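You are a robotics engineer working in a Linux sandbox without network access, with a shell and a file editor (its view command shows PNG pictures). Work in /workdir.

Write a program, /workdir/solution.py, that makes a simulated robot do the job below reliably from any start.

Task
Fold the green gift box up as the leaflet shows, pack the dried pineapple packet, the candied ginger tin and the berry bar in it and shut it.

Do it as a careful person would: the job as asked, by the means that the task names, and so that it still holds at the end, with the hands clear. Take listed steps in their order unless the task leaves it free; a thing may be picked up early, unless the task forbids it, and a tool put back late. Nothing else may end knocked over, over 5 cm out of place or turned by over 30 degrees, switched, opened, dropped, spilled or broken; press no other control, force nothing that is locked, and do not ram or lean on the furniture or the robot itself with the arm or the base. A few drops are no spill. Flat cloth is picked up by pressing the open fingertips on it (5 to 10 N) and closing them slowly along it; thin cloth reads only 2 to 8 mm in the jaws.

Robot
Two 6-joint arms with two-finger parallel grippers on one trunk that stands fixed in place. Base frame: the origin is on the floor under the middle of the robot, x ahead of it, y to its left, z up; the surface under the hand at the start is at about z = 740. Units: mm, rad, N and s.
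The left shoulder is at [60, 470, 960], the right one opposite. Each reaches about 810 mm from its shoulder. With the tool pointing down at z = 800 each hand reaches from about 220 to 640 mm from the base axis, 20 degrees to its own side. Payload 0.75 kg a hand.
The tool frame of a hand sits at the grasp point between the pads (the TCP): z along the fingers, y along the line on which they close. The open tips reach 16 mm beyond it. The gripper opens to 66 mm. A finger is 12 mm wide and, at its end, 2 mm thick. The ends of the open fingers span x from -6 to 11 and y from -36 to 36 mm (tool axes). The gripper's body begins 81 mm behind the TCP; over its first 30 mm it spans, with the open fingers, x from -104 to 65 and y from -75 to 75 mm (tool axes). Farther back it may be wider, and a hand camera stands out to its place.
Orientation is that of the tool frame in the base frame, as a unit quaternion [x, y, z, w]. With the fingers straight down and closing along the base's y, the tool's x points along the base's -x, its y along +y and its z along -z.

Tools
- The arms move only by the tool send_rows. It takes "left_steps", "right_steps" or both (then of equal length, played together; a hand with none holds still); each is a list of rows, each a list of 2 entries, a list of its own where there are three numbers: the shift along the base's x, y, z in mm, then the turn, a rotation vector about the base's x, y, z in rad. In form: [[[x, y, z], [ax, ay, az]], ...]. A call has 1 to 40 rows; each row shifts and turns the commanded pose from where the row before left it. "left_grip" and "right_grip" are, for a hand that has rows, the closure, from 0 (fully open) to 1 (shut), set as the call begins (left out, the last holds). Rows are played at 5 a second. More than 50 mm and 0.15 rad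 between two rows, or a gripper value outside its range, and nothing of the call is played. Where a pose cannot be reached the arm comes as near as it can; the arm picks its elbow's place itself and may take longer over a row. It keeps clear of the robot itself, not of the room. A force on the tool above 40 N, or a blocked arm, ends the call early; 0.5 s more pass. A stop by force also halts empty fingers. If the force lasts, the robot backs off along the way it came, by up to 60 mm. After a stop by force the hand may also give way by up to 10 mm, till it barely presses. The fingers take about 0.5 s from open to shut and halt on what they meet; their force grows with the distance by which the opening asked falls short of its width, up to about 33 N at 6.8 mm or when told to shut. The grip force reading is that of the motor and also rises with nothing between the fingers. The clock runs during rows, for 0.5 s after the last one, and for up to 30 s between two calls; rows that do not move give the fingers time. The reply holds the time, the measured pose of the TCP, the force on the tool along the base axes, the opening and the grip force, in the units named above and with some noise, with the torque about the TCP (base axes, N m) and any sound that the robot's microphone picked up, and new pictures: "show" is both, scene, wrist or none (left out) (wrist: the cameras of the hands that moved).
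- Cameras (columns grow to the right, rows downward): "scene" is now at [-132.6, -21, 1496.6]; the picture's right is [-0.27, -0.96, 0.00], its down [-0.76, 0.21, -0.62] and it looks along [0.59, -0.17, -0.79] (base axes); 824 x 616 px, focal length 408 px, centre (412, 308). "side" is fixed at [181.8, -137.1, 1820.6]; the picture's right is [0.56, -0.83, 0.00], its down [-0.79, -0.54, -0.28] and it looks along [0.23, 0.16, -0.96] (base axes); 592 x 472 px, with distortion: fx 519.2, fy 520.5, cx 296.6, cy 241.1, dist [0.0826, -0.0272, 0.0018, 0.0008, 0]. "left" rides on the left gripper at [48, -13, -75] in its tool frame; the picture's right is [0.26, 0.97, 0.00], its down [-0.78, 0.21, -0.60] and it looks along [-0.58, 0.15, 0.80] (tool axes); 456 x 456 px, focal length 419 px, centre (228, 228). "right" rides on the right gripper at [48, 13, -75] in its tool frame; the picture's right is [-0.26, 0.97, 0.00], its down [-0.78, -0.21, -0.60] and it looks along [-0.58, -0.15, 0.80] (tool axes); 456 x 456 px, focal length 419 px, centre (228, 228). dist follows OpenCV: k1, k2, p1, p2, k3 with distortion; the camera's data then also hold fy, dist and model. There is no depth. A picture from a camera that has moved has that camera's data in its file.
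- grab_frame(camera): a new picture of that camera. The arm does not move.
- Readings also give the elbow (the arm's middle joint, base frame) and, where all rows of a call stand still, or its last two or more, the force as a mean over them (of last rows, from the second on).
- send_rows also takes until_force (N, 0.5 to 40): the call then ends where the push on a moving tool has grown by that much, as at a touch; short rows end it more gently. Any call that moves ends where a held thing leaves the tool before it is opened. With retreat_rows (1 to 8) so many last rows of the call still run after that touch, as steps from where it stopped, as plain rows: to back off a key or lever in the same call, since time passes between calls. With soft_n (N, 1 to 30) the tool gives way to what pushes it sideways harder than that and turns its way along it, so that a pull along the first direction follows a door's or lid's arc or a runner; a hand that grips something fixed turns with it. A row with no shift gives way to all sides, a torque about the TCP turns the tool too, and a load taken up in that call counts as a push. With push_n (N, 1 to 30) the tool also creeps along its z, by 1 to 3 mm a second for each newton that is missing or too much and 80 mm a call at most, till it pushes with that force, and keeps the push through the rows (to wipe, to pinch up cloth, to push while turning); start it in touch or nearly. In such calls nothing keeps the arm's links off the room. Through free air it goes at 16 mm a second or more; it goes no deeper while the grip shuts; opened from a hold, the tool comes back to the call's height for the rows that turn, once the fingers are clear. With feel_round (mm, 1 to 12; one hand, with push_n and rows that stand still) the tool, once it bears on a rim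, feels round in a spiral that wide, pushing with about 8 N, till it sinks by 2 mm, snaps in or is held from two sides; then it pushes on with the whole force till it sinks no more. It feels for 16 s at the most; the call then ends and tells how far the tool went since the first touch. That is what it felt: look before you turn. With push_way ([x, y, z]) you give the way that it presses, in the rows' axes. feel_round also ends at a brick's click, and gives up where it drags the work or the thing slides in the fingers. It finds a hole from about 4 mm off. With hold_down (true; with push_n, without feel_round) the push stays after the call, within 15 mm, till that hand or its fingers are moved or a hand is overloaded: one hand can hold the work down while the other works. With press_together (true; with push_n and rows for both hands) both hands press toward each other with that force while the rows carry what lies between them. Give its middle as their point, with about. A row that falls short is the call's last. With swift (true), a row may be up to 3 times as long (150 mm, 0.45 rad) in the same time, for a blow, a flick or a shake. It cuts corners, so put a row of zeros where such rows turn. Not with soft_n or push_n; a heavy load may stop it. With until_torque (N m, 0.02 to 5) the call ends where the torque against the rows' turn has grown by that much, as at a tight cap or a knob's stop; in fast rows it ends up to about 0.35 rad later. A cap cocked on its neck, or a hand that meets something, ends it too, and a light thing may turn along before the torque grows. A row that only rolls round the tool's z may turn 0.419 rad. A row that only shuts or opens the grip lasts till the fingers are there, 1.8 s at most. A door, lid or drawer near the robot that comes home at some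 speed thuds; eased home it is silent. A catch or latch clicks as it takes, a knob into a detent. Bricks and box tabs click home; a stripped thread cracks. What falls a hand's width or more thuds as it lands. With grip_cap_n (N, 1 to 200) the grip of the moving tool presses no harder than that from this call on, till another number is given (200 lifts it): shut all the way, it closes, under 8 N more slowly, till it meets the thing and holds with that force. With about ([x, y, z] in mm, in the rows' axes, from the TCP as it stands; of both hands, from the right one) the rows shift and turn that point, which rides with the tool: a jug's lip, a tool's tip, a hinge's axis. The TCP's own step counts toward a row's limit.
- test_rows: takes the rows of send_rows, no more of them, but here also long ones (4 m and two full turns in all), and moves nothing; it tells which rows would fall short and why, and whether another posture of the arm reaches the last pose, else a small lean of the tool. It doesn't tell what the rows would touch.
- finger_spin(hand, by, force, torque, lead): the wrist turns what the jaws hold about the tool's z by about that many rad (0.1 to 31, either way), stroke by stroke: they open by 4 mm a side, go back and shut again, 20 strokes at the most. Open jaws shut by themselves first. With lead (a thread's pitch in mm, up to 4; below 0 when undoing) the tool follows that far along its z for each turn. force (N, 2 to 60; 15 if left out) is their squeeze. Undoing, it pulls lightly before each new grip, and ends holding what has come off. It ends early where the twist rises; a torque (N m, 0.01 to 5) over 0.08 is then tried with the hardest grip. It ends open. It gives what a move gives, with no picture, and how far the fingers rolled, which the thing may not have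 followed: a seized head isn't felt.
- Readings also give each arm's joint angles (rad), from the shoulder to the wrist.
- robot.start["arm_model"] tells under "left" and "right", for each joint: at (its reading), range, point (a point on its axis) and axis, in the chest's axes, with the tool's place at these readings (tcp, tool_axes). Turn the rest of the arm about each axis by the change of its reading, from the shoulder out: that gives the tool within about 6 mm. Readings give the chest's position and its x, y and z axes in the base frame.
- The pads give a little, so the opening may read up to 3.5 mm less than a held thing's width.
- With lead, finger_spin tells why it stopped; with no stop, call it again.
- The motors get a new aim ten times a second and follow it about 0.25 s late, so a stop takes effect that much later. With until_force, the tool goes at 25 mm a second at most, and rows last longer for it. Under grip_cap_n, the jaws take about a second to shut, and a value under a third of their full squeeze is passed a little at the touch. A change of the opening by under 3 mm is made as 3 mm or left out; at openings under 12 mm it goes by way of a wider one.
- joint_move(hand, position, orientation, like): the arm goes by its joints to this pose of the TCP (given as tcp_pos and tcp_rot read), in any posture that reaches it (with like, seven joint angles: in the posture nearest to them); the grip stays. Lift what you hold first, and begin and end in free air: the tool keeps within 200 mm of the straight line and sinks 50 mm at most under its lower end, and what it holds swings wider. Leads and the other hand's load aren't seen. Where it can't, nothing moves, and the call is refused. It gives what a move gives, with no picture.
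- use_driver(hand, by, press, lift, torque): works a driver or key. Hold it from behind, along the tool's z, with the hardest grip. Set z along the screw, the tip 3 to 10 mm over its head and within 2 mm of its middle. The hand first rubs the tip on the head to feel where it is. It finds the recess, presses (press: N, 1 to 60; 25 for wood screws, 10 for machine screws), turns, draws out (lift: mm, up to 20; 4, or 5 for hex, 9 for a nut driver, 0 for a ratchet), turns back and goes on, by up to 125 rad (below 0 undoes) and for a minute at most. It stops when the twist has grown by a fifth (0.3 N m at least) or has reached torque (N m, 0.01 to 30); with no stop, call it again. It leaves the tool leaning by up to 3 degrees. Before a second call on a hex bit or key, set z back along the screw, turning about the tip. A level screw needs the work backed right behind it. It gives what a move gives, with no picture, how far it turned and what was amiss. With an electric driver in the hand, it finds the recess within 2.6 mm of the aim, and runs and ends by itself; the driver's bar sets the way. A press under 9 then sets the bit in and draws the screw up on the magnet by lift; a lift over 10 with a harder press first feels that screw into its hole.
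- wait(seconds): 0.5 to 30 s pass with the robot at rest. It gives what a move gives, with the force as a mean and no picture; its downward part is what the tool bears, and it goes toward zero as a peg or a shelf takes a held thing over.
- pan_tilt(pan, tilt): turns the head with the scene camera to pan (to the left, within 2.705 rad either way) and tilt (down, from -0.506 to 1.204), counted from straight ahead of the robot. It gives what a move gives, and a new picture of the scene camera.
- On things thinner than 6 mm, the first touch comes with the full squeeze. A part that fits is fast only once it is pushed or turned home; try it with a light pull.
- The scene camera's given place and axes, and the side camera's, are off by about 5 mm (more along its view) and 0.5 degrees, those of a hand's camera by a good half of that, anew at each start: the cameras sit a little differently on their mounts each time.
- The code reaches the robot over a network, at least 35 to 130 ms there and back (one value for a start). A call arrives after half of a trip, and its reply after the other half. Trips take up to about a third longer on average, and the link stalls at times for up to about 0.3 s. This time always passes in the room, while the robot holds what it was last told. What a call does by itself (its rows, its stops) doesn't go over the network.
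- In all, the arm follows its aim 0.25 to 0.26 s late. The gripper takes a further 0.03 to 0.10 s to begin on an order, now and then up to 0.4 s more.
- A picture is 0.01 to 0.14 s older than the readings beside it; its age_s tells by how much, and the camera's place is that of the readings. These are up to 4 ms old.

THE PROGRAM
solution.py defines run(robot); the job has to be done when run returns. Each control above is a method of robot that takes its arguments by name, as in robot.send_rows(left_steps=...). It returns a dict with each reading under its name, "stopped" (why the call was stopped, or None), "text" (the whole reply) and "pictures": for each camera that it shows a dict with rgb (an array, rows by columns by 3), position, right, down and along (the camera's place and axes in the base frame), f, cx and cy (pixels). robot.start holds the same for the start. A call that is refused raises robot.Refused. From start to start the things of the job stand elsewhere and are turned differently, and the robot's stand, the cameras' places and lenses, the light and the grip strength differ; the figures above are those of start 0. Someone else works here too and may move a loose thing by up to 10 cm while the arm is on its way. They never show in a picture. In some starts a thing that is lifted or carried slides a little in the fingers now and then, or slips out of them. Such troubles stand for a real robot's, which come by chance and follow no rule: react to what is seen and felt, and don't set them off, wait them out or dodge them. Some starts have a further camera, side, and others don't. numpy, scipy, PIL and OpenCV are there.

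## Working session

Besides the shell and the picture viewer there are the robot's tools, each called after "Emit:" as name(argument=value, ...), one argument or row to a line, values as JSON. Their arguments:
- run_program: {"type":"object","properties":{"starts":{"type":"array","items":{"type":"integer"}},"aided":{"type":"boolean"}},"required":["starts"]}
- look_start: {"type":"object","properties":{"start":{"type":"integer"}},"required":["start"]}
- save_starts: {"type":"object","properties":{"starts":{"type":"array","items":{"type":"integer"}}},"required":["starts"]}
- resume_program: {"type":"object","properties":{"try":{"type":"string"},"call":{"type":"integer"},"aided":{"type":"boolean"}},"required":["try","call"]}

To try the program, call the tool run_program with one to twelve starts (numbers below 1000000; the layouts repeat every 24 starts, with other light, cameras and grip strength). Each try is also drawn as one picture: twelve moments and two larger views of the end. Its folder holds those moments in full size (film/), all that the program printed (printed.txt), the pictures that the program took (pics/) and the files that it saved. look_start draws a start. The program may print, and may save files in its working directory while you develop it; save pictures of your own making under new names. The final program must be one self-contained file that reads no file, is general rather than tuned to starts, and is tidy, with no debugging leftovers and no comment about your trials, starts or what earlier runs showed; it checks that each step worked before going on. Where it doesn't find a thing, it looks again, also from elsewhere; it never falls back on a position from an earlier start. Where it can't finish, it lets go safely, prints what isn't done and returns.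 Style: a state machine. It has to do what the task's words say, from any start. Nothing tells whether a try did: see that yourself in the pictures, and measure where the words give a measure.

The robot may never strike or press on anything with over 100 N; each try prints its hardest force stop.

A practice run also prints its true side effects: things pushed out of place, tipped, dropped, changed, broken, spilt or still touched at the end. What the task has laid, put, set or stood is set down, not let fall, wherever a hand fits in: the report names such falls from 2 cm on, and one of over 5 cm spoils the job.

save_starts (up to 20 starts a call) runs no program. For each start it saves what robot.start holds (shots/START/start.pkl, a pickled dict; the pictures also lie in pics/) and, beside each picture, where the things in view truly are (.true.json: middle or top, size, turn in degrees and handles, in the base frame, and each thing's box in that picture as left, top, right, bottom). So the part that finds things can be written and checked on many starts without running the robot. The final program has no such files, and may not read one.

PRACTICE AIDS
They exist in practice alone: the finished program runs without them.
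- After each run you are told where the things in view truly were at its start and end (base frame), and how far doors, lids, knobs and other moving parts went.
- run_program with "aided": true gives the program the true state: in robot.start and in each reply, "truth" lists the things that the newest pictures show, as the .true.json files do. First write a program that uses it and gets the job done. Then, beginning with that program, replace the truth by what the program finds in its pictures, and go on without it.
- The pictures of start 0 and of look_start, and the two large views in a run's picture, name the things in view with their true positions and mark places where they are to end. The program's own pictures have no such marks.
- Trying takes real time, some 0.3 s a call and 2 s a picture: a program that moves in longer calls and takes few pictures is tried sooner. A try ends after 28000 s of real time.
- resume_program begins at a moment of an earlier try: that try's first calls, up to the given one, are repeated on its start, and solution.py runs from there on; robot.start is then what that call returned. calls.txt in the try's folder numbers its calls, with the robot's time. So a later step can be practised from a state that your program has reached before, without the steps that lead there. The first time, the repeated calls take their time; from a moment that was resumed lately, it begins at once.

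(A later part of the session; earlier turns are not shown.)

View /workdir/v/m0.png

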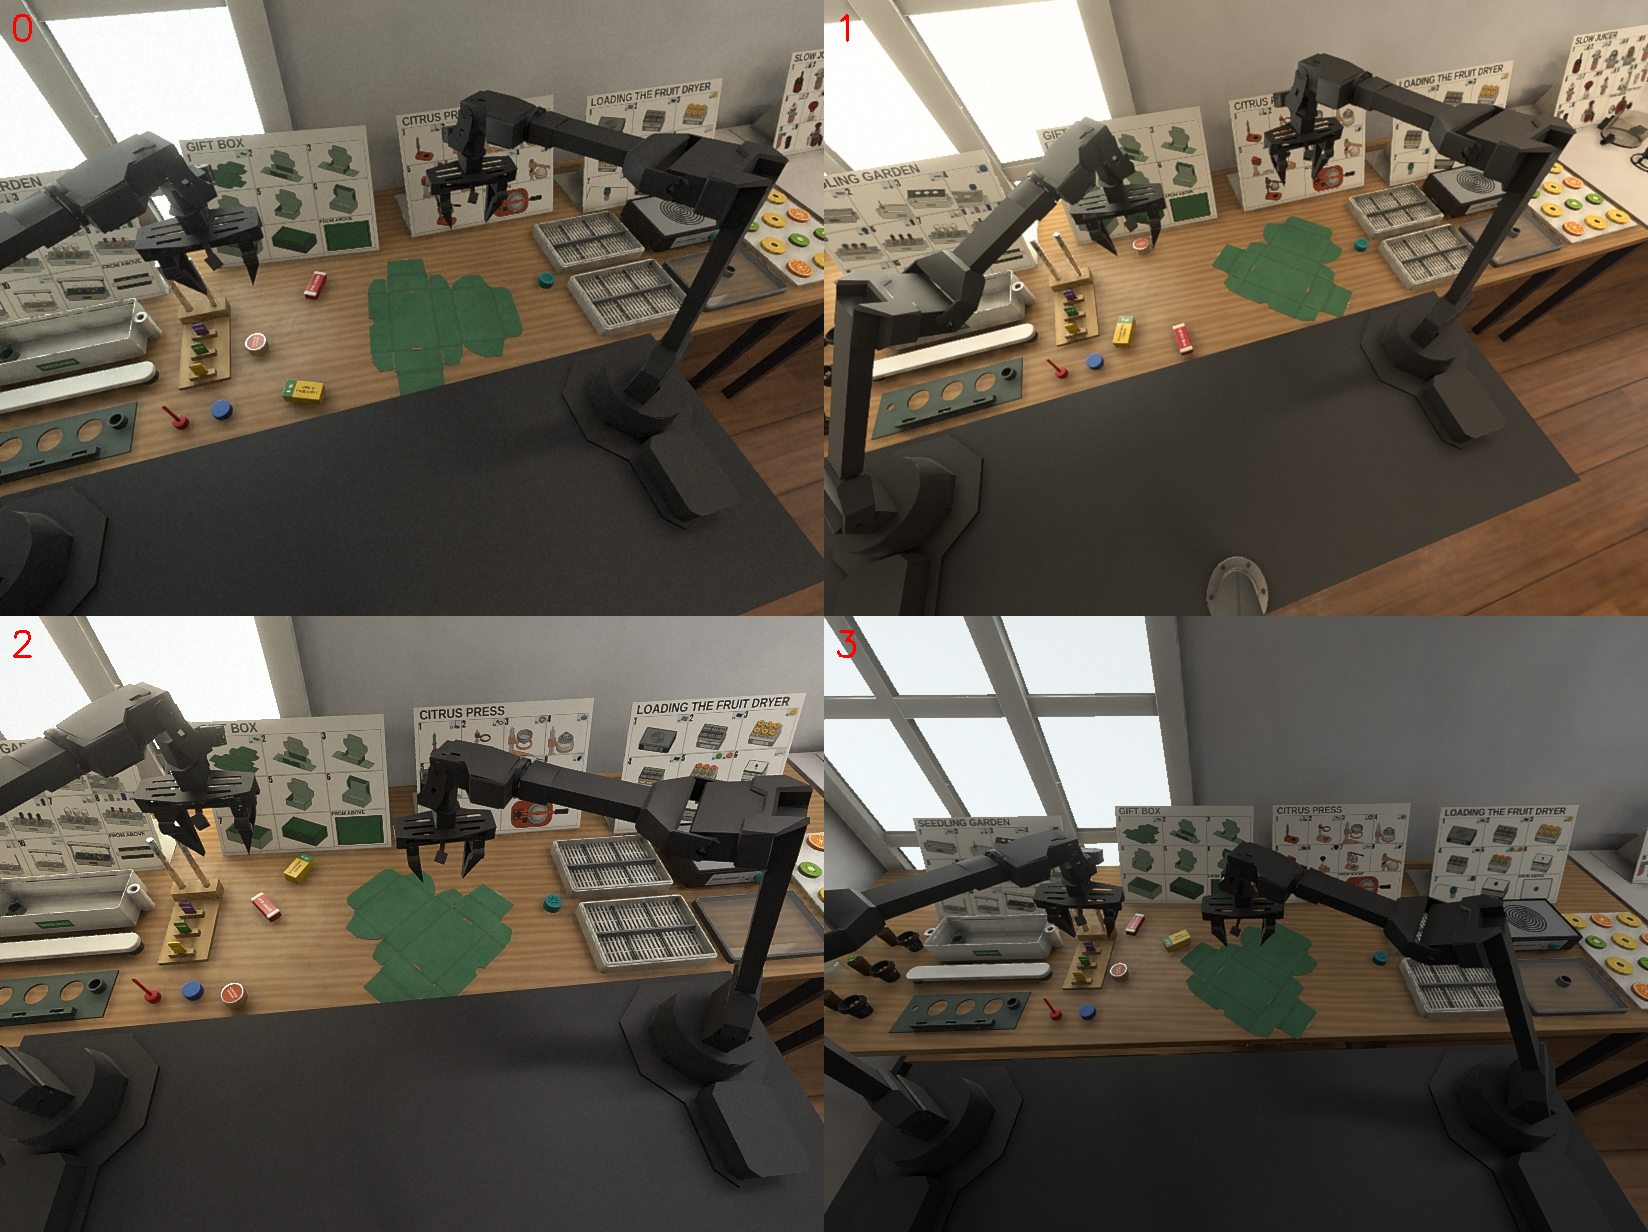

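View /workdir/v/m1.png

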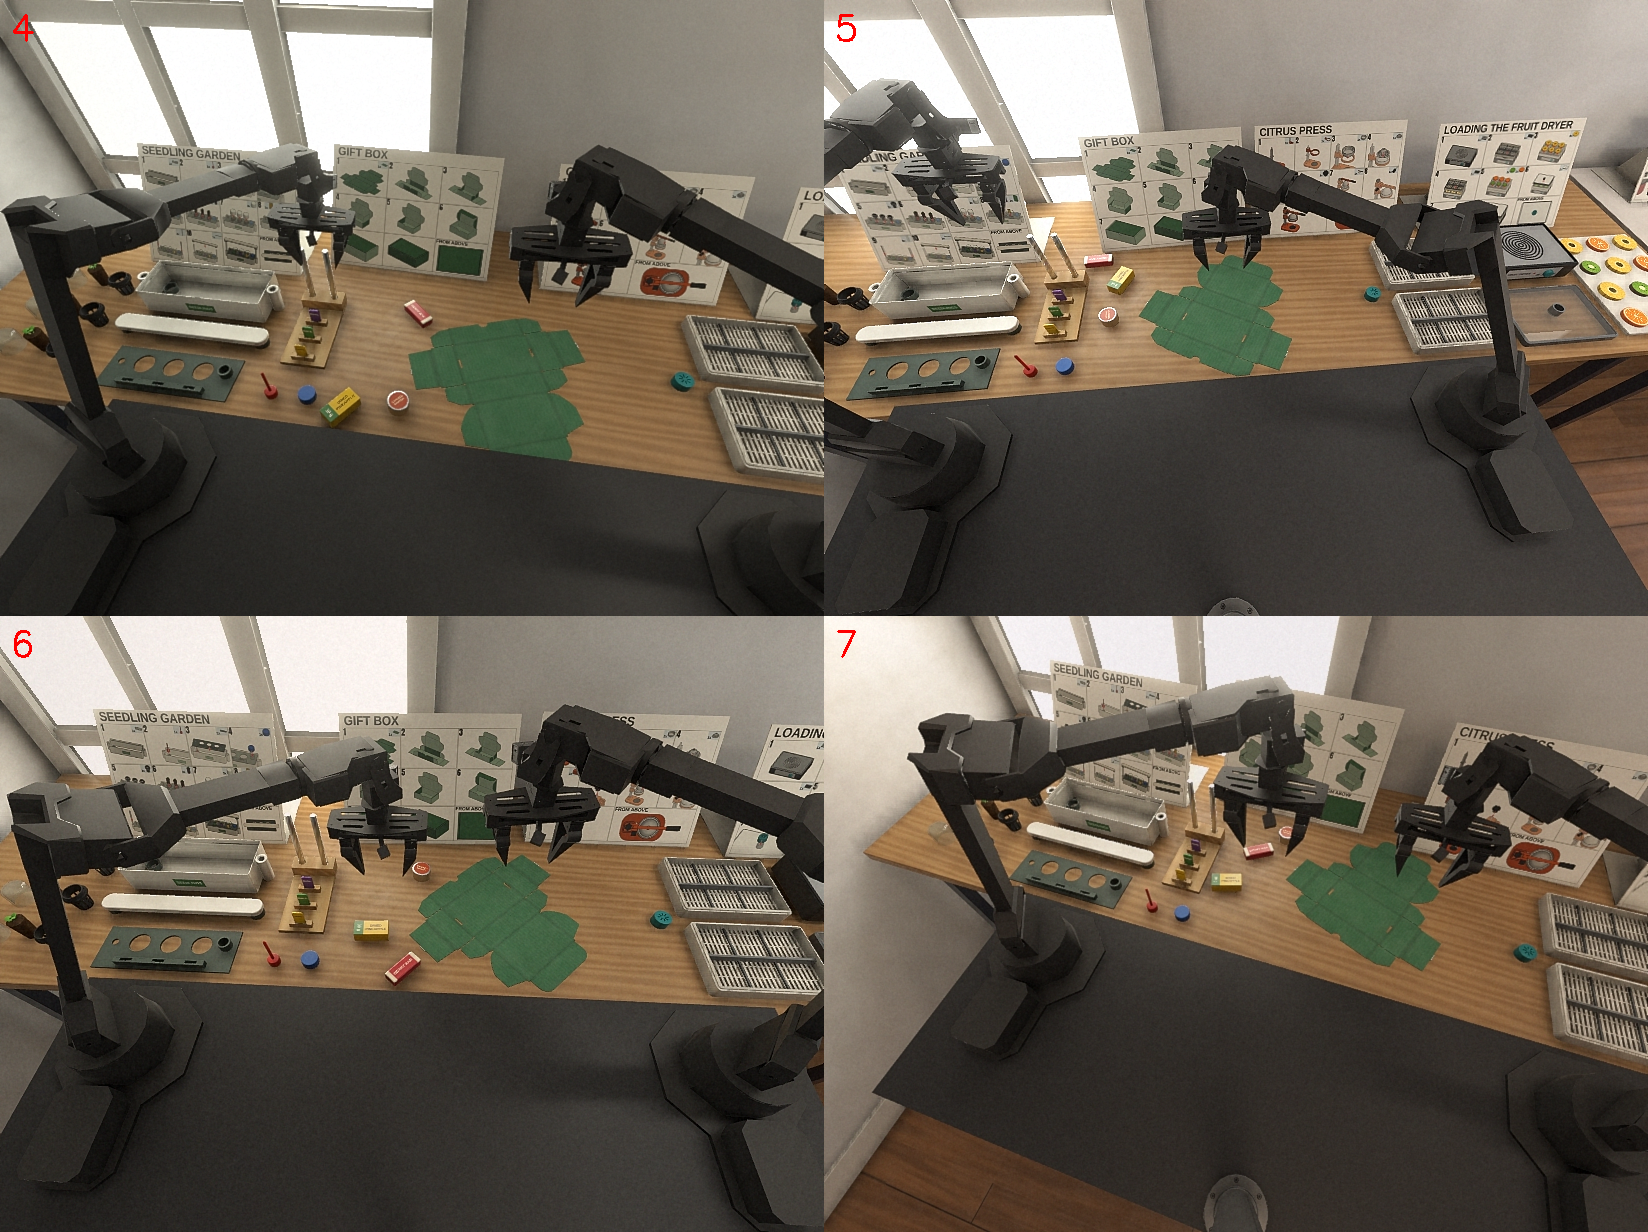

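```bash
cd /workdir; python3 - <<'E'
import pickle,numpy as np,json
d=pickle.load(open('shots/0/start.pkl','rb'))
p=d['pictures']['scene']
def ray(p,u,v): return p['along']+p['right']*(u-p['cx'])/p['f']+p['down']*(v-p['cy'])/p['f']
def onz(p,u,v,z):
    r=ray(p,u,v); return p['position']+r*(z-p['position'][2])/r[2]
print(onz(p,200,267,740),onz(p,378,250,740))
s=d['pictures']['side']
def tri(a,ra,b,rb):
    t=np.linalg.lstsq(np.c_[ra,-rb],b-a,rcond=None)[0]; return a+ra*t[0], b+rb*t[1]
print(tri(p['position'],ray(p,365,127),s['position'],ray(s,504,111)))
print(tri(p['position'],ray(p,378,250),s['position'],ray(s,436,221)))
import glob
seen={}
for i in [4]:
  for f in glob.glob(f'/workdir/shots/{i}/pics/*.true.json'):
        for t in json.load(open(f))['things']: seen[t['name']]=t
for n,t in seen.items(): print(t)
E
```

```text
[710.471963   302.47490168 740.        ] [ 647.32743116 -148.20283498  740.        ]
(array([ 786.40761218, -166.38439177, 1002.90526809]), array([ 785.30746303, -171.27740354, 1002.29825754]))
(array([ 671.61606151, -152.16420692,  716.43783641]), array([ 664.34857042, -187.38758824,  714.86818045]))
{'name': 'green gift box', 'centre': [433.0, -92.0, 741.0], 'size': [171.0, 102.0, 2.0], 'yaw': 109.0, 'tilt': 0, 'foot_top_z': [740.0, 742.0]}
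{'name': 'dried pineapple packet', 'centre': [260.0, 214.0, 753.0], 'size': [36.0, 74.0, 26.0], 'yaw': -127.0, 'tilt': 0, 'foot_top_z': [740.0, 766.0]}
{'name': 'green gift box inside', 'top': [429.0, -93.0, 742.0], 'size': [132.0, 76.0], 'yaw': 109.0}
{'name': 'candied ginger tin', 'centre': [285.0, 102.0, 753.0], 'size': [44.0, 44.0, 26.0], 'yaw': -44.0, 'tilt': 0, 'foot_top_z': [740.0, 766.0]}
{'name': 'berry bar', 'centre': [529.0, 95.0, 750.0], 'size': [30.0, 76.0, 20.0], 'yaw': 135.0, 'tilt': 0, 'foot_top_z': [740.0, 760.0]}
{'name': 'lamp post', 'centre': [531.0, 352.0, 835.0], 'size': [14.0, 14.0, 170.0], 'yaw': -90.0, 'tilt': 0, 'foot_top_z': [750.0, 920.0], 'box': [270, 169, 341, 339]}
{'name': 'basil marker', 'centre': [465.0, 325.0, 775.0], 'size': [24.0, 3.0, 46.0], 'yaw': -90.0, 'tilt': 0, 'foot_top_z': [752.0, 798.0], 'box': [256, 66, 300, 96]}
{'name': 'kale marker', 'centre': [415.0, 325.0, 775.0], 'size': [24.0, 3.0, 46.0], 'yaw': -90.0, 'tilt': 0, 'foot_top_z': [752.0, 798.0], 'box': [313, 0, 335, 6]}
{'name': 'chard marker', 'centre': [365.0, 325.0, 775.0], 'size': [24.0, 3.0, 46.0], 'yaw': -90.0, 'tilt': 0, 'foot_top_z': [752.0, 798.0]}
{'name': 'parts holder', 'centre': [450.0, 325.0, 758.0], 'size': [100.0, 200.0, 36.0], 'yaw': -90.0, 'tilt': 0, 'foot_top_z': [740.0, 776.0], 'box': [172, 0, 376, 206]}
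{'name': 'filler cap', 'centre': [280.0, 290.0, 749.0], 'size': [36.0, 36.0, 18.0], 'yaw': -90.0, 'tilt': 0, 'foot_top_z': [740.0, 758.0]}
{'name': 'level float', 'centre': [275.0, 365.0, 781.0], 'size': [25.0, 25.0, 82.0], 'yaw': -90.0, 'tilt': 0, 'foot_top_z': [740.0, 822.0]}
{'name': 'green gift box back wall', 'centre': [360.0, -116.0, 741.0], 'moves': 'turns', 'axis': [-0.32, 0.95, 0.0], 'pivot': [384.0, -108.0, 741.0], 'now': -0.0, 'shut_open': [90.0, 0.0]}
{'name': 'green gift box lid', 'centre': [290.0, -140.0, 741.0], 'moves': 'turns', 'axis': [-0.32, 0.95, 0.0], 'pivot': [337.0, -124.0, 741.0], 'now': -0.0, 'shut_open': [90.0, 0.0]}
{'name': 'green gift box right inner wall', 'centre': [380.0, 65.0, 741.0], 'handles': [[374.0, 81.0, 741.0]], 'moves': 'turns', 'axis': [0.95, 0.32, 0.0], 'pivot': [387.0, 42.0, 741.0], 'now': -0.0, 'shut_open': [90.0, 0.0]}
```

```bash
cd /workdir; mkdir -p dev; cat > dev/base0.py <<'E'
import numpy as np, cv2, pickle, time
from scipy.spatial.transform import Rotation as Rot
def R_of(r,h): return Rot.from_quat(r[h+'_tcp_rot']).as_matrix()
def P_of(r,h): return np.array(r[h+'_tcp_pos'],float)
DOWN=np.diag([-1.,1,-1])
def rv(v): return Rot.from_rotvec(v).as_matrix()
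class B:
    def __init__(s,robot):
        s.robot=robot; s.r=robot.start; s.log=[]
    def go(s,h,p,R,grip=None,show='none',step=40,**kw):
        p0=P_of(s.r,h);R0=R_of(s.r,h)
        d=np.array(p,float)-p0; w=Rot.from_matrix(R@R0.T).as_rotvec()
        n=int(max(1,np.ceil(np.linalg.norm(d)/step),np.ceil(np.linalg.norm(w)/0.12)))
        a={h+'_steps':[[list(d/n),list(w/n)]]*n}
        if grip is not None: a[h+'_grip']=grip
        s.r=s.robot.send_rows(show=show,**a,**kw)
        print(h,'go',np.round(p,1),'->',s.r[h+'_tcp_pos'],np.round(np.degrees(Rot.from_matrix(R_of(s.r,h)@R.T).as_rotvec()),1),s.r['stopped'],s.r[h+'_ft_force'],s.r['time_s'])
        return s.r
def camR(along,h):
    # tool rotation so that camera looks along, image down ~ up of world (upside down)
    sg=1 if h=='left' else -1
    r=np.array([.26*sg,.97,0]);a=np.array([-.58,.15*sg,.8]);r/=np.linalg.norm(r);a-=r*(a@r);a/=np.linalg.norm(a)
    C=np.c_[r,np.cross(a,r),a]
    A=np.array(along,float);A/=np.linalg.norm(A)
    rr=np.array([0,1.,0]);rr-=A*(A@rr);rr/=np.linalg.norm(rr)
    return np.c_[rr,np.cross(A,rr),A]@C.T
def campose(h,target,along,dist):
    R=camR(along,h);A=np.array(along,float);A/=np.linalg.norm(A)
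    c=np.array(target)-A*dist
    return c-R@np.array([48,-13 if h=='left' else 13,-75]),R
E
cat dev/base0.py > solution.py; cat >> solution.py <<'E'
def run(robot):
    import os
    print(os.getcwd(), os.listdir('.'))
    b=B(robot)
    b.go('right',[400,-400,1000],DOWN)
    al=[.85,0,-.5]
    for y,z in [(170,940),(170,860),(170,790),(40,790),(40,860),(40,940),(-90,940),(-90,860),(-90,790)]:
        x=690+(z-740)*96/263
        p,R=campose('left',[x,y,z],al,175)
        b.go('left',p,R,show='wrist')
    print(b.r['text'])
    b.go('left',[350,200,1000],DOWN)
    for tg in [(400,-180,741),(510,-200,741),(370,-330,741),(290,-160,741),(410,-110,741)]:
        p,R=campose('right',tg,[0.1,0,-1],260)
        b.go('right',p,R,show='wrist')
    print(b.r['text'])
    print(b.r.get('truth'))
E
```

```text
(no output)
```

Emit:
run_program(
  starts=[0],
  aided=true,
)

```text
start 0: the program ran to its end; ended at 22 s after 16 calls; force stops 0; side effects: none; picture: runs/003_start0/film.png
truly, at the start (base frame, mm): green gift box middle [401.0, -179.0, 741.0], turned 171.0 degrees; dried pineapple packet middle [274.0, 81.0, 753.0], turned 158.0 degrees; green gift box inside top [400.0, -183.0, 742.0], turned 171.0 degrees; candied ginger tin middle [413.0, 166.0, 753.0], turned -12.0 degrees; berry bar middle [552.0, 23.0, 750.0], turned 62.0 degrees; green gift box back wall middle [388.0, -254.0, 741.0], turned to -0.0 degrees (shut 90.0, open 0.0); green gift box lid middle [376.0, -328.0, 741.0], turned to -0.0 degrees (shut 90.0, open 0.0); green gift box left back ear middle [493.0, -269.0, 741.0], turned to 0.0 degrees (shut 90.0, open 0.0); green gift box left lid wing middle [471.0, -345.0, 741.0], turned to 0.0 degrees (shut 90.0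, open 0.0); green gift box tuck flap middle [365.0, -398.0, 741.0], turned to -0.0 degrees (shut 90.0, open 0.0); green gift box left outer wall middle [510.0, -197.0, 741.0], turned to -0.0 degrees (shut 90.0, open 0.0); green gift box right lid wing middle [282.0, -314.0, 741.0], turned to 0.0 degrees (shut 90.0, open 0.0); green gift box right back ear middle [285.0, -235.0, 741.0], turned to 0.0 degrees (shut 90.0, open 0.0); green gift box left wall top middle [537.0, -201.0, 741.0], turned to -0.0 degrees (shut 90.0, open 0.0); chard marker middle [365.0, 275.0, 775.0], turned -90.0 degrees; green gift box left inner wall middle [564.0, -206.0, 741.0], turned to -0.0 degrees (shut 90.0, open 0.0)
truly, at the end (base frame, mm): green gift box middle [401.0, -179.0, 741.0], turned 171.0 degrees; dried pineapple packet middle [274.0, 81.0, 753.0], turned 158.0 degrees; green gift box inside top [400.0, -183.0, 742.0], turned 171.0 degrees; candied ginger tin middle [413.0, 166.0, 753.0], turned -12.0 degrees; berry bar middle [552.0, 23.0, 750.0], turned 62.0 degrees; green gift box front wall middle [413.0, -104.0, 741.0], turned to 0.0 degrees (shut 90.0, open 0.0); green gift box right front ear middle [309.0, -88.0, 741.0], turned to -0.0 degrees (shut 90.0, open 0.0); green gift box right outer wall middle [291.0, -161.0, 741.0], turned to -0.0 degrees (shut 90.0, open 0.0); green gift box left front ear middle [517.0, -123.0, 741.0], turned to -0.0 degrees (shut 90.0, open 0.0); green gift box right wall top middle [264.0, -156.0, 741.0], turned to -0.0 degrees (shut 90.0, open 0.0); green gift box back wall middle [388.0, -254.0, 741.0], turned to -0.0 degrees (shut 90.0, open 0.0); green gift box left outer wall middle [510.0, -197.0, 741.0], turned to -0.0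 degrees (shut 90.0, open 0.0); green gift box right inner wall middle [238.0, -152.0, 741.0], turned to -0.0 degrees (shut 90.0, open 0.0); green gift box right back ear middle [285.0, -235.0, 741.0], turned to 0.0 degrees (shut 90.0, open 0.0); green gift box left wall top middle [537.0, -201.0, 741.0], turned to -0.0 degrees (shut 90.0, open 0.0); chard marker middle [365.0, 275.0, 775.0], turned -90.0 degrees
truly, parts that move: green gift box back wall turns from 90 (shut) to 0 (open) degrees: -0 at the start, -0 to -0 on the way, -0 at the end; green gift box lid turns from 90 (shut) to 0 (open) degrees: -0 at the start, -0 to -0 on the way, -0 at the end; green gift box left back ear turns from 90 (shut) to 0 (open) degrees: 0 at the start, 0 to 0 on the way, 0 at the end; green gift box left lid wing turns from 90 (shut) to 0 (open) degrees: 0 at the start, 0 to 0 on the way, 0 at the end; green gift box tuck flap turns from 90 (shut) to 0 (open) degrees: -0 at the start, -0 to -0 on the way, -0 at the end; green gift box left outer wall turns from 90 (shut) to 0 (open) degrees: -0 at the start, -0 to -0 on the way, -0 at the end; green gift box right lid wing turns from 90 (shut) to 0 (open) degrees: 0 at the start, 0 to 0 on the way, 0 at the end; green gift box right back ear turns from 90 (shut) to 0 (open) degrees: 0 at the start, 0 to 0 on the way, 0 at the end
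died ginger tin', 'centre': [413.0, 166.0, 753.0], 'size': [44.0, 44.0, 26.0], 'yaw': -12.0, 'tilt': 0, 'foot_top_z': [740.0, 766.0]}, {'name': 'berry bar', 'centre': [552.0, 23.0, 750.0], 'size': [30.0, 76.0, 20.0], 'yaw': 62.0, 'tilt': 0, 'foot_top_z': [740.0, 760.0]}, {'name': 'green gift box front wall', 'centre': [413.0, -104.0, 741.0], 'moves': 'turns', 'axis': [0.99, -0.16, 0.0], 'pivot': [409.0, -129.0, 741.0], 'now': 0.0, 'shut_open': [90.0, 0.0]}, {'name': 'green gift box right front ear', 'centre': [309.0, -88.0, 741.0], 'handles': [[291.0, -89.0, 741.0]], 'moves': 'turns', 'axis': [0.16, 0.99, 0.0], 'pivot': [331.0, -90.0, 741.0], 'now': -0.0, 'shut_open': [90.0, 0.0]}, {'name': 'green gift box right outer wall', 'centre': [291.0, -161.0, 741.0], 'moves': 'turns', 'axis': [0.16, 0.99, 0.0], 'pivot': [316.0, -165.0, 741.0], 'now': -0.0, 'shut_open': [90.0, 0.0]}, {'name': 'green gift box left front ear', 'centre': [517.0, -123.0, 741.0], 'handles': [[533.0, -129.0, 741.0]], 'moves': 'turns', 'axis': [-0.16, -0.99, 0.0], 'pivot': [495.0, -117.0, 741.0], 'now': -0.0, 'shut_open': [90.0, 0.0]}, {'name': 'green gift box right wall top', 'centre': [264.0, -156.0, 741.0], 'moves': 'turns', 'axis': [0.16, 0.99, 0.0], 'pivot': [267.0, -157.0, 741.0], 'now': -0.0, 'shut_open': [90.0, 0.0]}, {'name': 'green gift box back wall', 'centre': [388.0, -254.0, 741.0], 'moves': 'turns', 'axis': [-0.99, 0.16, 0.0], 'pivot': [393.0, -229.0, 741.0], 'now': -0.0, 'shut_open': [90.0, 0.0]}, {'name': 'green gift box left outer wall', 'centre': [510.0, -197.0, 741.0], 'moves': 'turns', 'axis': [-0.16, -0.99, 0.0], 'pivot': [485.0, -193.0, 741.0], 'now': -0.0, 'shut_open': [90.0, 0.0]}, {'name': 'green gift box right inner wall', 'centre': [238.0, -152.0, 741.0], 'handles': [[221.0, -149.0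, 741.0]], 'moves': 'turns', 'axis': [0.16, 0.99, 0.0], 'pivot': [262.0, -156.0, 741.0], 'now': -0.0, 'shut_open': [90.0, 0.0]}, {'name': 'green gift box right back ear', 'centre': [285.0, -235.0, 741.0], 'handles': [[269.0, -229.0, 741.0]], 'moves': 'turns', 'axis': [0.16, 0.99, 0.0], 'pivot': [306.0, -241.0, 741.0], 'now': 0.0, 'shut_open': [90.0, 0.0]}, {'name': 'green gift box left wall top', 'centre': [537.0, -201.0, 741.0], 'moves': 'turns', 'axis': [-0.16, -0.99, 0.0], 'pivot': [535.0, -201.0, 741.0], 'now': -0.0, 'shut_open': [90.0, 0.0]}, {'name': 'chard marker', 'centre': [365.0, 275.0, 775.0], 'size': [24.0, 3.0, 46.0], 'yaw': -90.0, 'tilt': 0, 'foot_top_z': [752.0, 798.0]}]
```

```bash
cd /workdir; ls -R runs/003_start0 | head -70; cut -c1-300 runs/003_start0/printed.txt | head -70; cat runs/003_start0/calls.txt | cut -c1-200 | head
```

```text
runs/003_start0:
calls.txt
film
film.png
pics
printed.txt
solution.py

runs/003_start0/film:
00_0s.png
01_0s.png
02_6s.png
03_6s.png
04_6s.png
05_11s.png
06_11s.png
07_17s.png
08_17s.png
09_17s.png
10_22s.png
11_22s.png

runs/003_start0/pics:
000_left.json
000_left.png
000_right.json
000_right.png
000_scene.json
000_scene.png
000_side.json
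000_side.png
002_left.json
002_left.png
003_left.json
003_left.png
004_left.json
004_left.png
006_left.json
006_left.png
007_left.json
007_left.png
008_left.json
008_left.png
009_left.json
009_left.png
010_left.json
010_left.png
011_left.json
011_left.png
014_right.json
014_right.png
015_right.json
015_right.png
017_right.json
017_right.png
018_right.json
018_right.png
019_right.json
019_right.png
/workdir/runs/003_start0 ['.link', 'solution.py', 'printed.txt', 'pics']
right go [ 400 -400 1000] -> [399.4, -398.9, 995.7] [0.  0.6 0. ] None [4.1, 0.8, 1.0] 1.2
left go [687.  170.1 978.7] -> [581.7, 161.2, 997.8] [-1.3  6.9  4. ] None [-1.7, 0.5, 1.0] 3.4
left go [657.8 170.1 898.7] -> [620.8, 166.6, 949.7] [-0.9  3.   2. ] None [-0.4, -0.6, 1.3] 4.6
left go [632.2 170.1 828.7] -> [629.2, 167.5, 826.4] [-0.1  0.1 -0.4] None [1.3, -0.3, 0.7] 6.1
left go [632.2  40.1 828.7] -> [627.3, 121.5, 822.0] [ 0.1  0.4 -0.6] None [-2.9, 2.3, -0.1] 7.2
left go [657.8  40.1 898.7] -> [629.1, 122.3, 825.9] [-0.1  0.1 -0.5] None [-2.2, 1.5, 1.1] 8.0
left go [687.   40.1 978.7] -> [628.1, 123.3, 826.0] [ 0.2  0.5 -0.2] None [-4.7, 2.3, 0.8] 8.8
left go [687.  -89.9 978.7] -> [628.5, 123.2, 827.0] [0.2 0.5 0.1] None [-3.1, 2.6, 0.1] 9.6
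left go [657.8 -89.9 898.7] -> [628.8, 122.6, 827.9] [ 0.2  0.2 -0.1] None [-2.6, 2.5, 1.5] 10.4
left go [632.2 -89.9 828.7] -> [627.3, 120.3, 827.9] [ 0.2  0.1 -0.1] None [-0.4, 0.3, 0.7] 11.2
time_s: 11.2
left_tcp_pos: [627.3, 120.3, 827.9]
left_tcp_rot: [0.129, 0.972, 0.027, 0.194]
left_ft_force: [-0.4, 0.3, 0.7]
left_torque: [0.07, 0.08, 0.04]
left_finger_gap: 65.9
left_finger_force: 0.1
left_joint angles: [0.62, 1.246, 0.0, 0.279, -0.236, 1.299, 0.382]
left_elbow: [307.1, 293.9, 998.7]
left hand out of reach, approached as far as the arm can: row 1 (row 1: joint 2 at its end (1 is at the shoulder); short by 34.0 mm and 0.0 rad)
right_tcp_pos: [398.5, -398.8, 995.8]
right_tcp_rot: [0.0, 1.0, 0.002, -0.005]
right_ft_force: [1.6, 1.0, 0.4]
right_torque: [-0.05, 0.05, 0.03]
right_finger_gap: 65.9
right_finger_force: 0.0
right_joint angles: [0.204, -0.016, 0.0, 1.806, 0.005, 1.361, 0.202]
right_elbow: [114.0, -459.0, 1261.0]
left joints allow a turn about the tool's z of: [3.316, -2.618]
chest position: [0.1, -0.0, 960.0]
chest axes: [[1.0, 0.0, 0.0], [0.0, 1.0, 0.0], [0.0, 0.0, 1.0]]
head pan, tilt: [-0.276, 0.908]
left go [ 350  200 1000] -> [355.0, 192.7, 1000.3] [ 0.8 -0.6  0.2] None [3.2, -2.6, 0.6] 13.9
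right go [ 377.9 -180.1  909.8] -> [375.2, -182.9, 913.5] [ 0.  -0.7 -0.2] None [-3.4, -2.1, 0.5] 15.7
right go [ 487.9 -200.1  909.8] -> [488.8, -193.7, 905.7] [ 1.  -1.8 -0.8] None [-6.3, -1.9, -3.1] 17.1
right go [ 347.9 -330.1  909.8] -> [343.1, -336.0, 911.3] [-0.9  2.6  0.4] None [3.3, 0.1, -1.3] 19.0
right go [ 267.9 -160.1  909.8] -> [265.2, -164.7, 910.3] [-0.3 -0.9  0.7] None [-1.9, -2.8, 0.5] 20.6
right go [ 387.9 -110.1  909.8] -> [393.2, -107.9, 910.4] [ 0.2 -0.2 -0.4] None [-3.4, -4.2, -0.7] 22.0
time_s: 22.0
left_tcp_pos: [353.8, 193.3, 1000.6]
left_tcp_rot: [-0.002, 1.0, 0.006, 0.005]
left_ft_force: [1.7, -1.7, 0.3]
left_torque: [0.02, 0.0, -0.04]
left_finger_gap: 65.9
left_finger_force: 0.1
left_joint angles: [0.763, 0.164, 0.0, 1.56, -0.016, 1.419, 0.768]
left_elbow: [137.8, 396.1, 1246.1]
right_tcp_pos: [393.2, -107.9, 910.4]
right_tcp_rot: [-0.123, 0.956, 0.037, -0.264]
right_ft_force: [-3.4, -4.2, -0.7]
right_torque: [-0.07, -0.04, 0.01]
right_finger_gap: 65.9
right_finger_force: 0.0
right_joint angles: [0.693, 0.866, 0.0, 0.796, 0.356, 1.888, 0.476]
right_elbow: [266.0, -298.9, 1109.0]
right joints allow a turn about the tool's z of: [2.443, -3.491]
chest position: [0.1, -0.0, 960.0]
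chest axes: [[1.0, 0.0, 0.0], [0.0, 1.0, 0.0], [0.0, 0.0, 1.0]]
head pan, tilt: [-0.276, 0.908]
[{'name': 'green gift box', 'centre': [401.0, -179.0, 741.0], 'size': [171.0, 102.0, 2.0], 'yaw': 171.0, 'tilt': 0, 'foot_top_z': [740.0, 742.0]}, {'name': 'dried pineapple packet', 'centre': [274.0, 81.0, 753.0], 'size': [36.0, 74.0, 26.0], 'yaw': 158.0, 'tilt': 0, 'foot_top_z': [740.0, 766.0]}, {'
1 1.2 s send_rows
2 3.4 s send_rows
3 4.6 s send_rows
4 6.1 s send_rows
5 7.2 s send_rows
6 8.0 s send_rows
7 8.8 s send_rows
8 9.6 s send_rows
9 10.4 s send_rows
10 11.2 s send_rows
```

```bash
cd /workdir; cat > mp.py <<'E'
import sys,cv2,numpy as np
# mp.py out cols scale rot files...
out=sys.argv[1];cols=int(sys.argv[2]);sc=float(sys.argv[3]);rot=int(sys.argv[4])
ims=[]
for f in sys.argv[5:]:
    im=cv2.imread(f)
    if rot: im=im[::-1,::-1].copy()
    im=cv2.resize(im,None,fx=sc,fy=sc,interpolation=cv2.INTER_CUBIC if sc>1 else cv2.INTER_AREA)
    cv2.putText(im,f.split('/')[-1][:-4],(5,18),0,0.6,(0,255,255),2)
    ims.append(im)
H=max(i.shape[0] for i in ims);W=max(i.shape[1] for i in ims)
ims=[cv2.copyMakeBorder(i,0,H-i.shape[0],0,W-i.shape[1],0) for i in ims]
while len(ims)%cols: ims.append(np.zeros_like(ims[0]))
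cv2.imwrite(out,np.vstack([np.hstack(ims[i:i+cols]) for i in range(0,len(ims),cols)]))
E
P=runs/003_start0/pics; python3 mp.py v/a.png 2 1.6 1 $P/002_left.png $P/003_left.png $P/004_left.png $P/006_left.png;  python3 mp.py v/b.png 3 1.1 1 $P/01[4-9]_right.png
```

```text
(no output)
```

View /workdir/v/a.png

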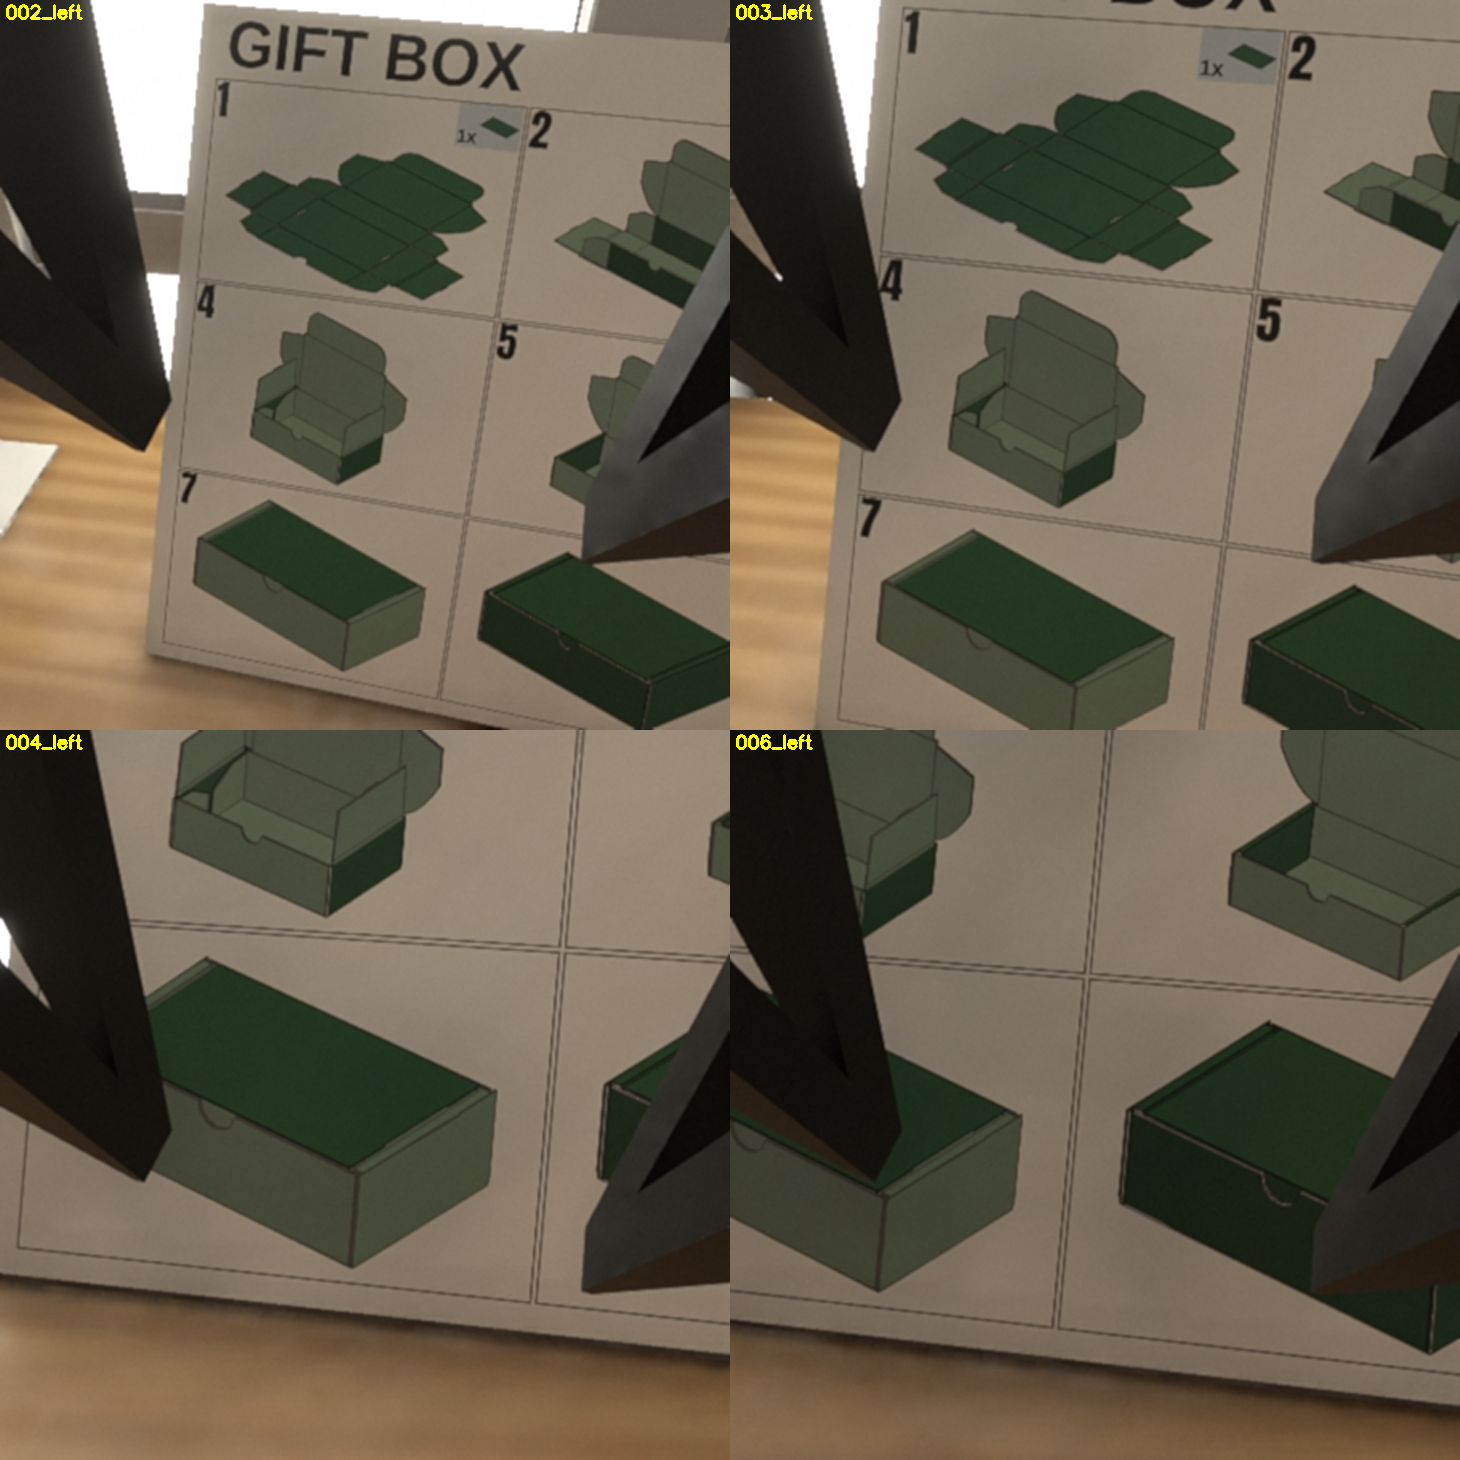

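View /workdir/v/b.png

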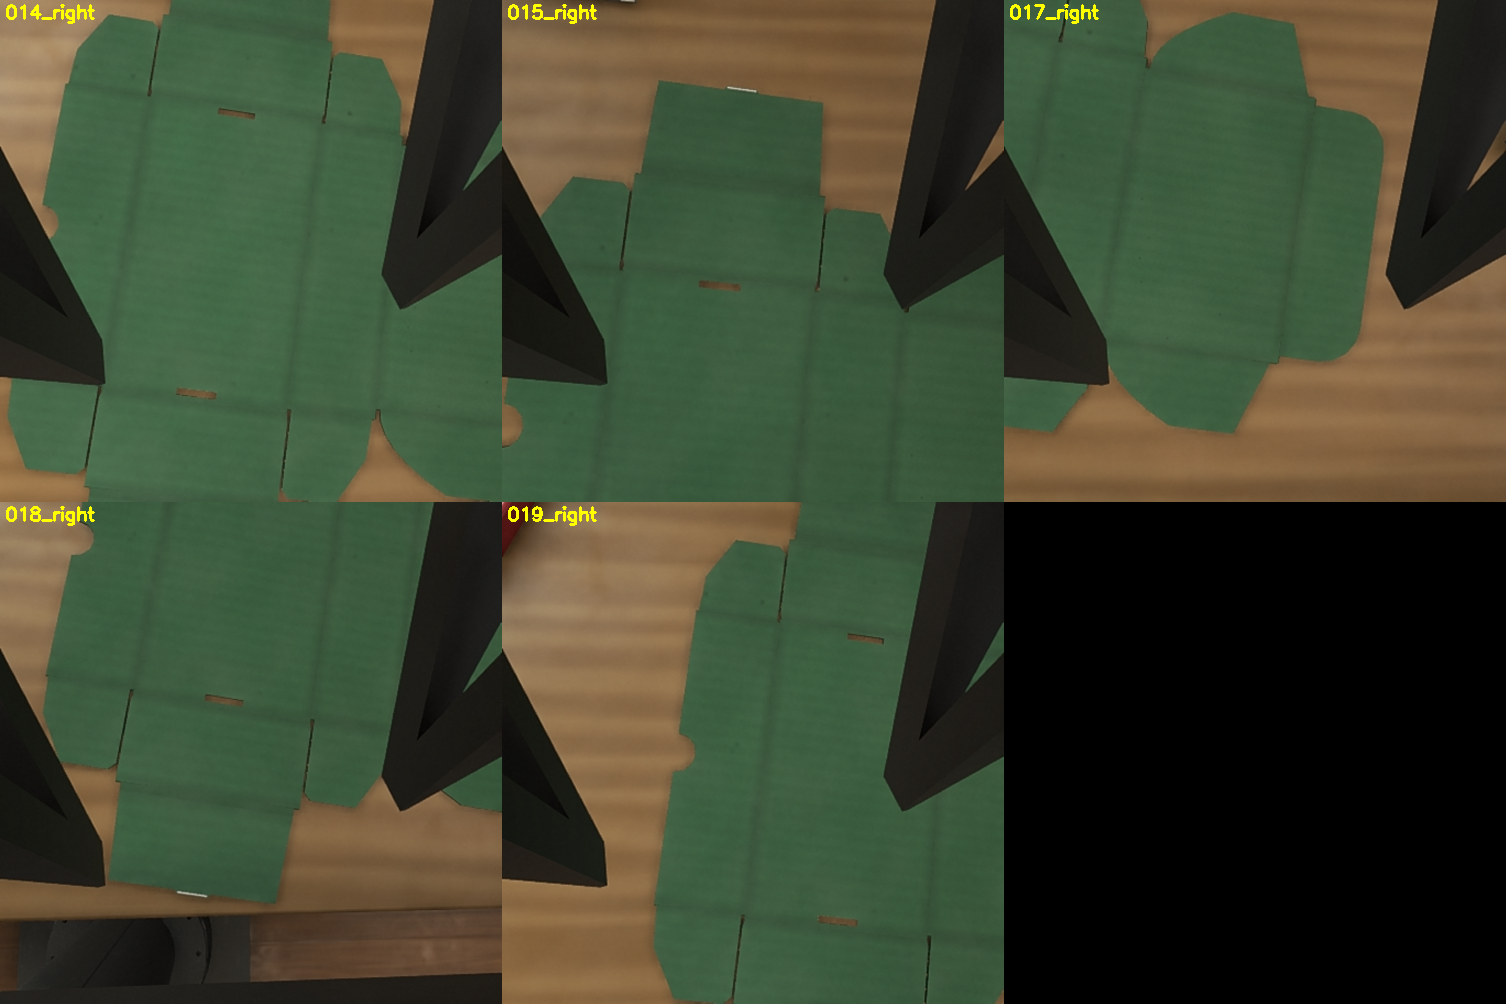

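```bash
cd /workdir; python3 -m pip list 2>/dev/null | head -40; which gcc g++ cc; cat dev/base0.py > solution.py; cat >> solution.py <<'E'
def run(robot):
    b=B(robot)
    b.go('left',[350,300,1000],DOWN)
    al=[.85,0.25,-.3]
    for y,z in [(-90,920),(10,920),(10,850),(-90,850)]:
        x=690+(z-740)*96/263
        p,R=campose('right',[x,y,z],al,230)
        b.go('right',p,R,grip=0,show='wrist')
    b.go('right',[400,-150,950],DOWN)
    Z=[[[0,0,0],[0,0,0]]]
    for i in range(4):
        r=robot.send_rows(right_steps=Z); print('zero',r['right_tcp_pos'],r['right_tcp_rot'],r['right_ft_force'],r['time_s'])
    for ax in range(3):
      for sg in (1,-1):
        for i in range(6):
            d=[0,0,0];d[ax]=2*sg
            r=robot.send_rows(right_steps=[[d,[0,0,0]]]); print(d,r['right_tcp_pos'],r['right_tcp_rot'],r['right_ft_force'],r['time_s'])
    b.r=r
    print([ (t['name'],t.get('now')) for t in r.get('truth',[])])
    # look at right gripper with left camera
    b.go('right',[420,-60,920],DOWN,grip=0)
    Rl=rv([0,0,-np.pi/2])@camR([1,0,-0.1],'left')
    c=np.array([420,-60+260,985])
    b.go('left',c-Rl@np.array([48,-13,-75]),Rl,grip=0,show='wrist')
    for a in (45,90):
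        b.go('right',[420,-60,920],rv([0,0,np.radians(-a)])@DOWN)
        robot.grab_frame(camera='left')
    b.go('right',[420,-60,920],rv([0,0,np.radians(-90)])@DOWN,grip=1)
    b.go('right',[420,-60,920],rv([0,0,np.radians(-90)])@DOWN,grip=1,show='wrist')
    print(b.r['text'])
    robot.grab_frame(camera='left')
    b.go('right',[420,-60,920],DOWN,grip=1,show='both')
    r=robot.grab_frame(camera='left')
    print(r.keys())
E
```

```text
which: no gcc in (/usr/local/sbin:/usr/local/bin:/usr/sbin:/usr/bin:/sbin:/bin)
which: no g++ in (/usr/local/sbin:/usr/local/bin:/usr/sbin:/usr/bin:/sbin:/bin)
which: no cc in (/usr/local/sbin:/usr/local/bin:/usr/sbin:/usr/bin:/sbin:/bin)
```

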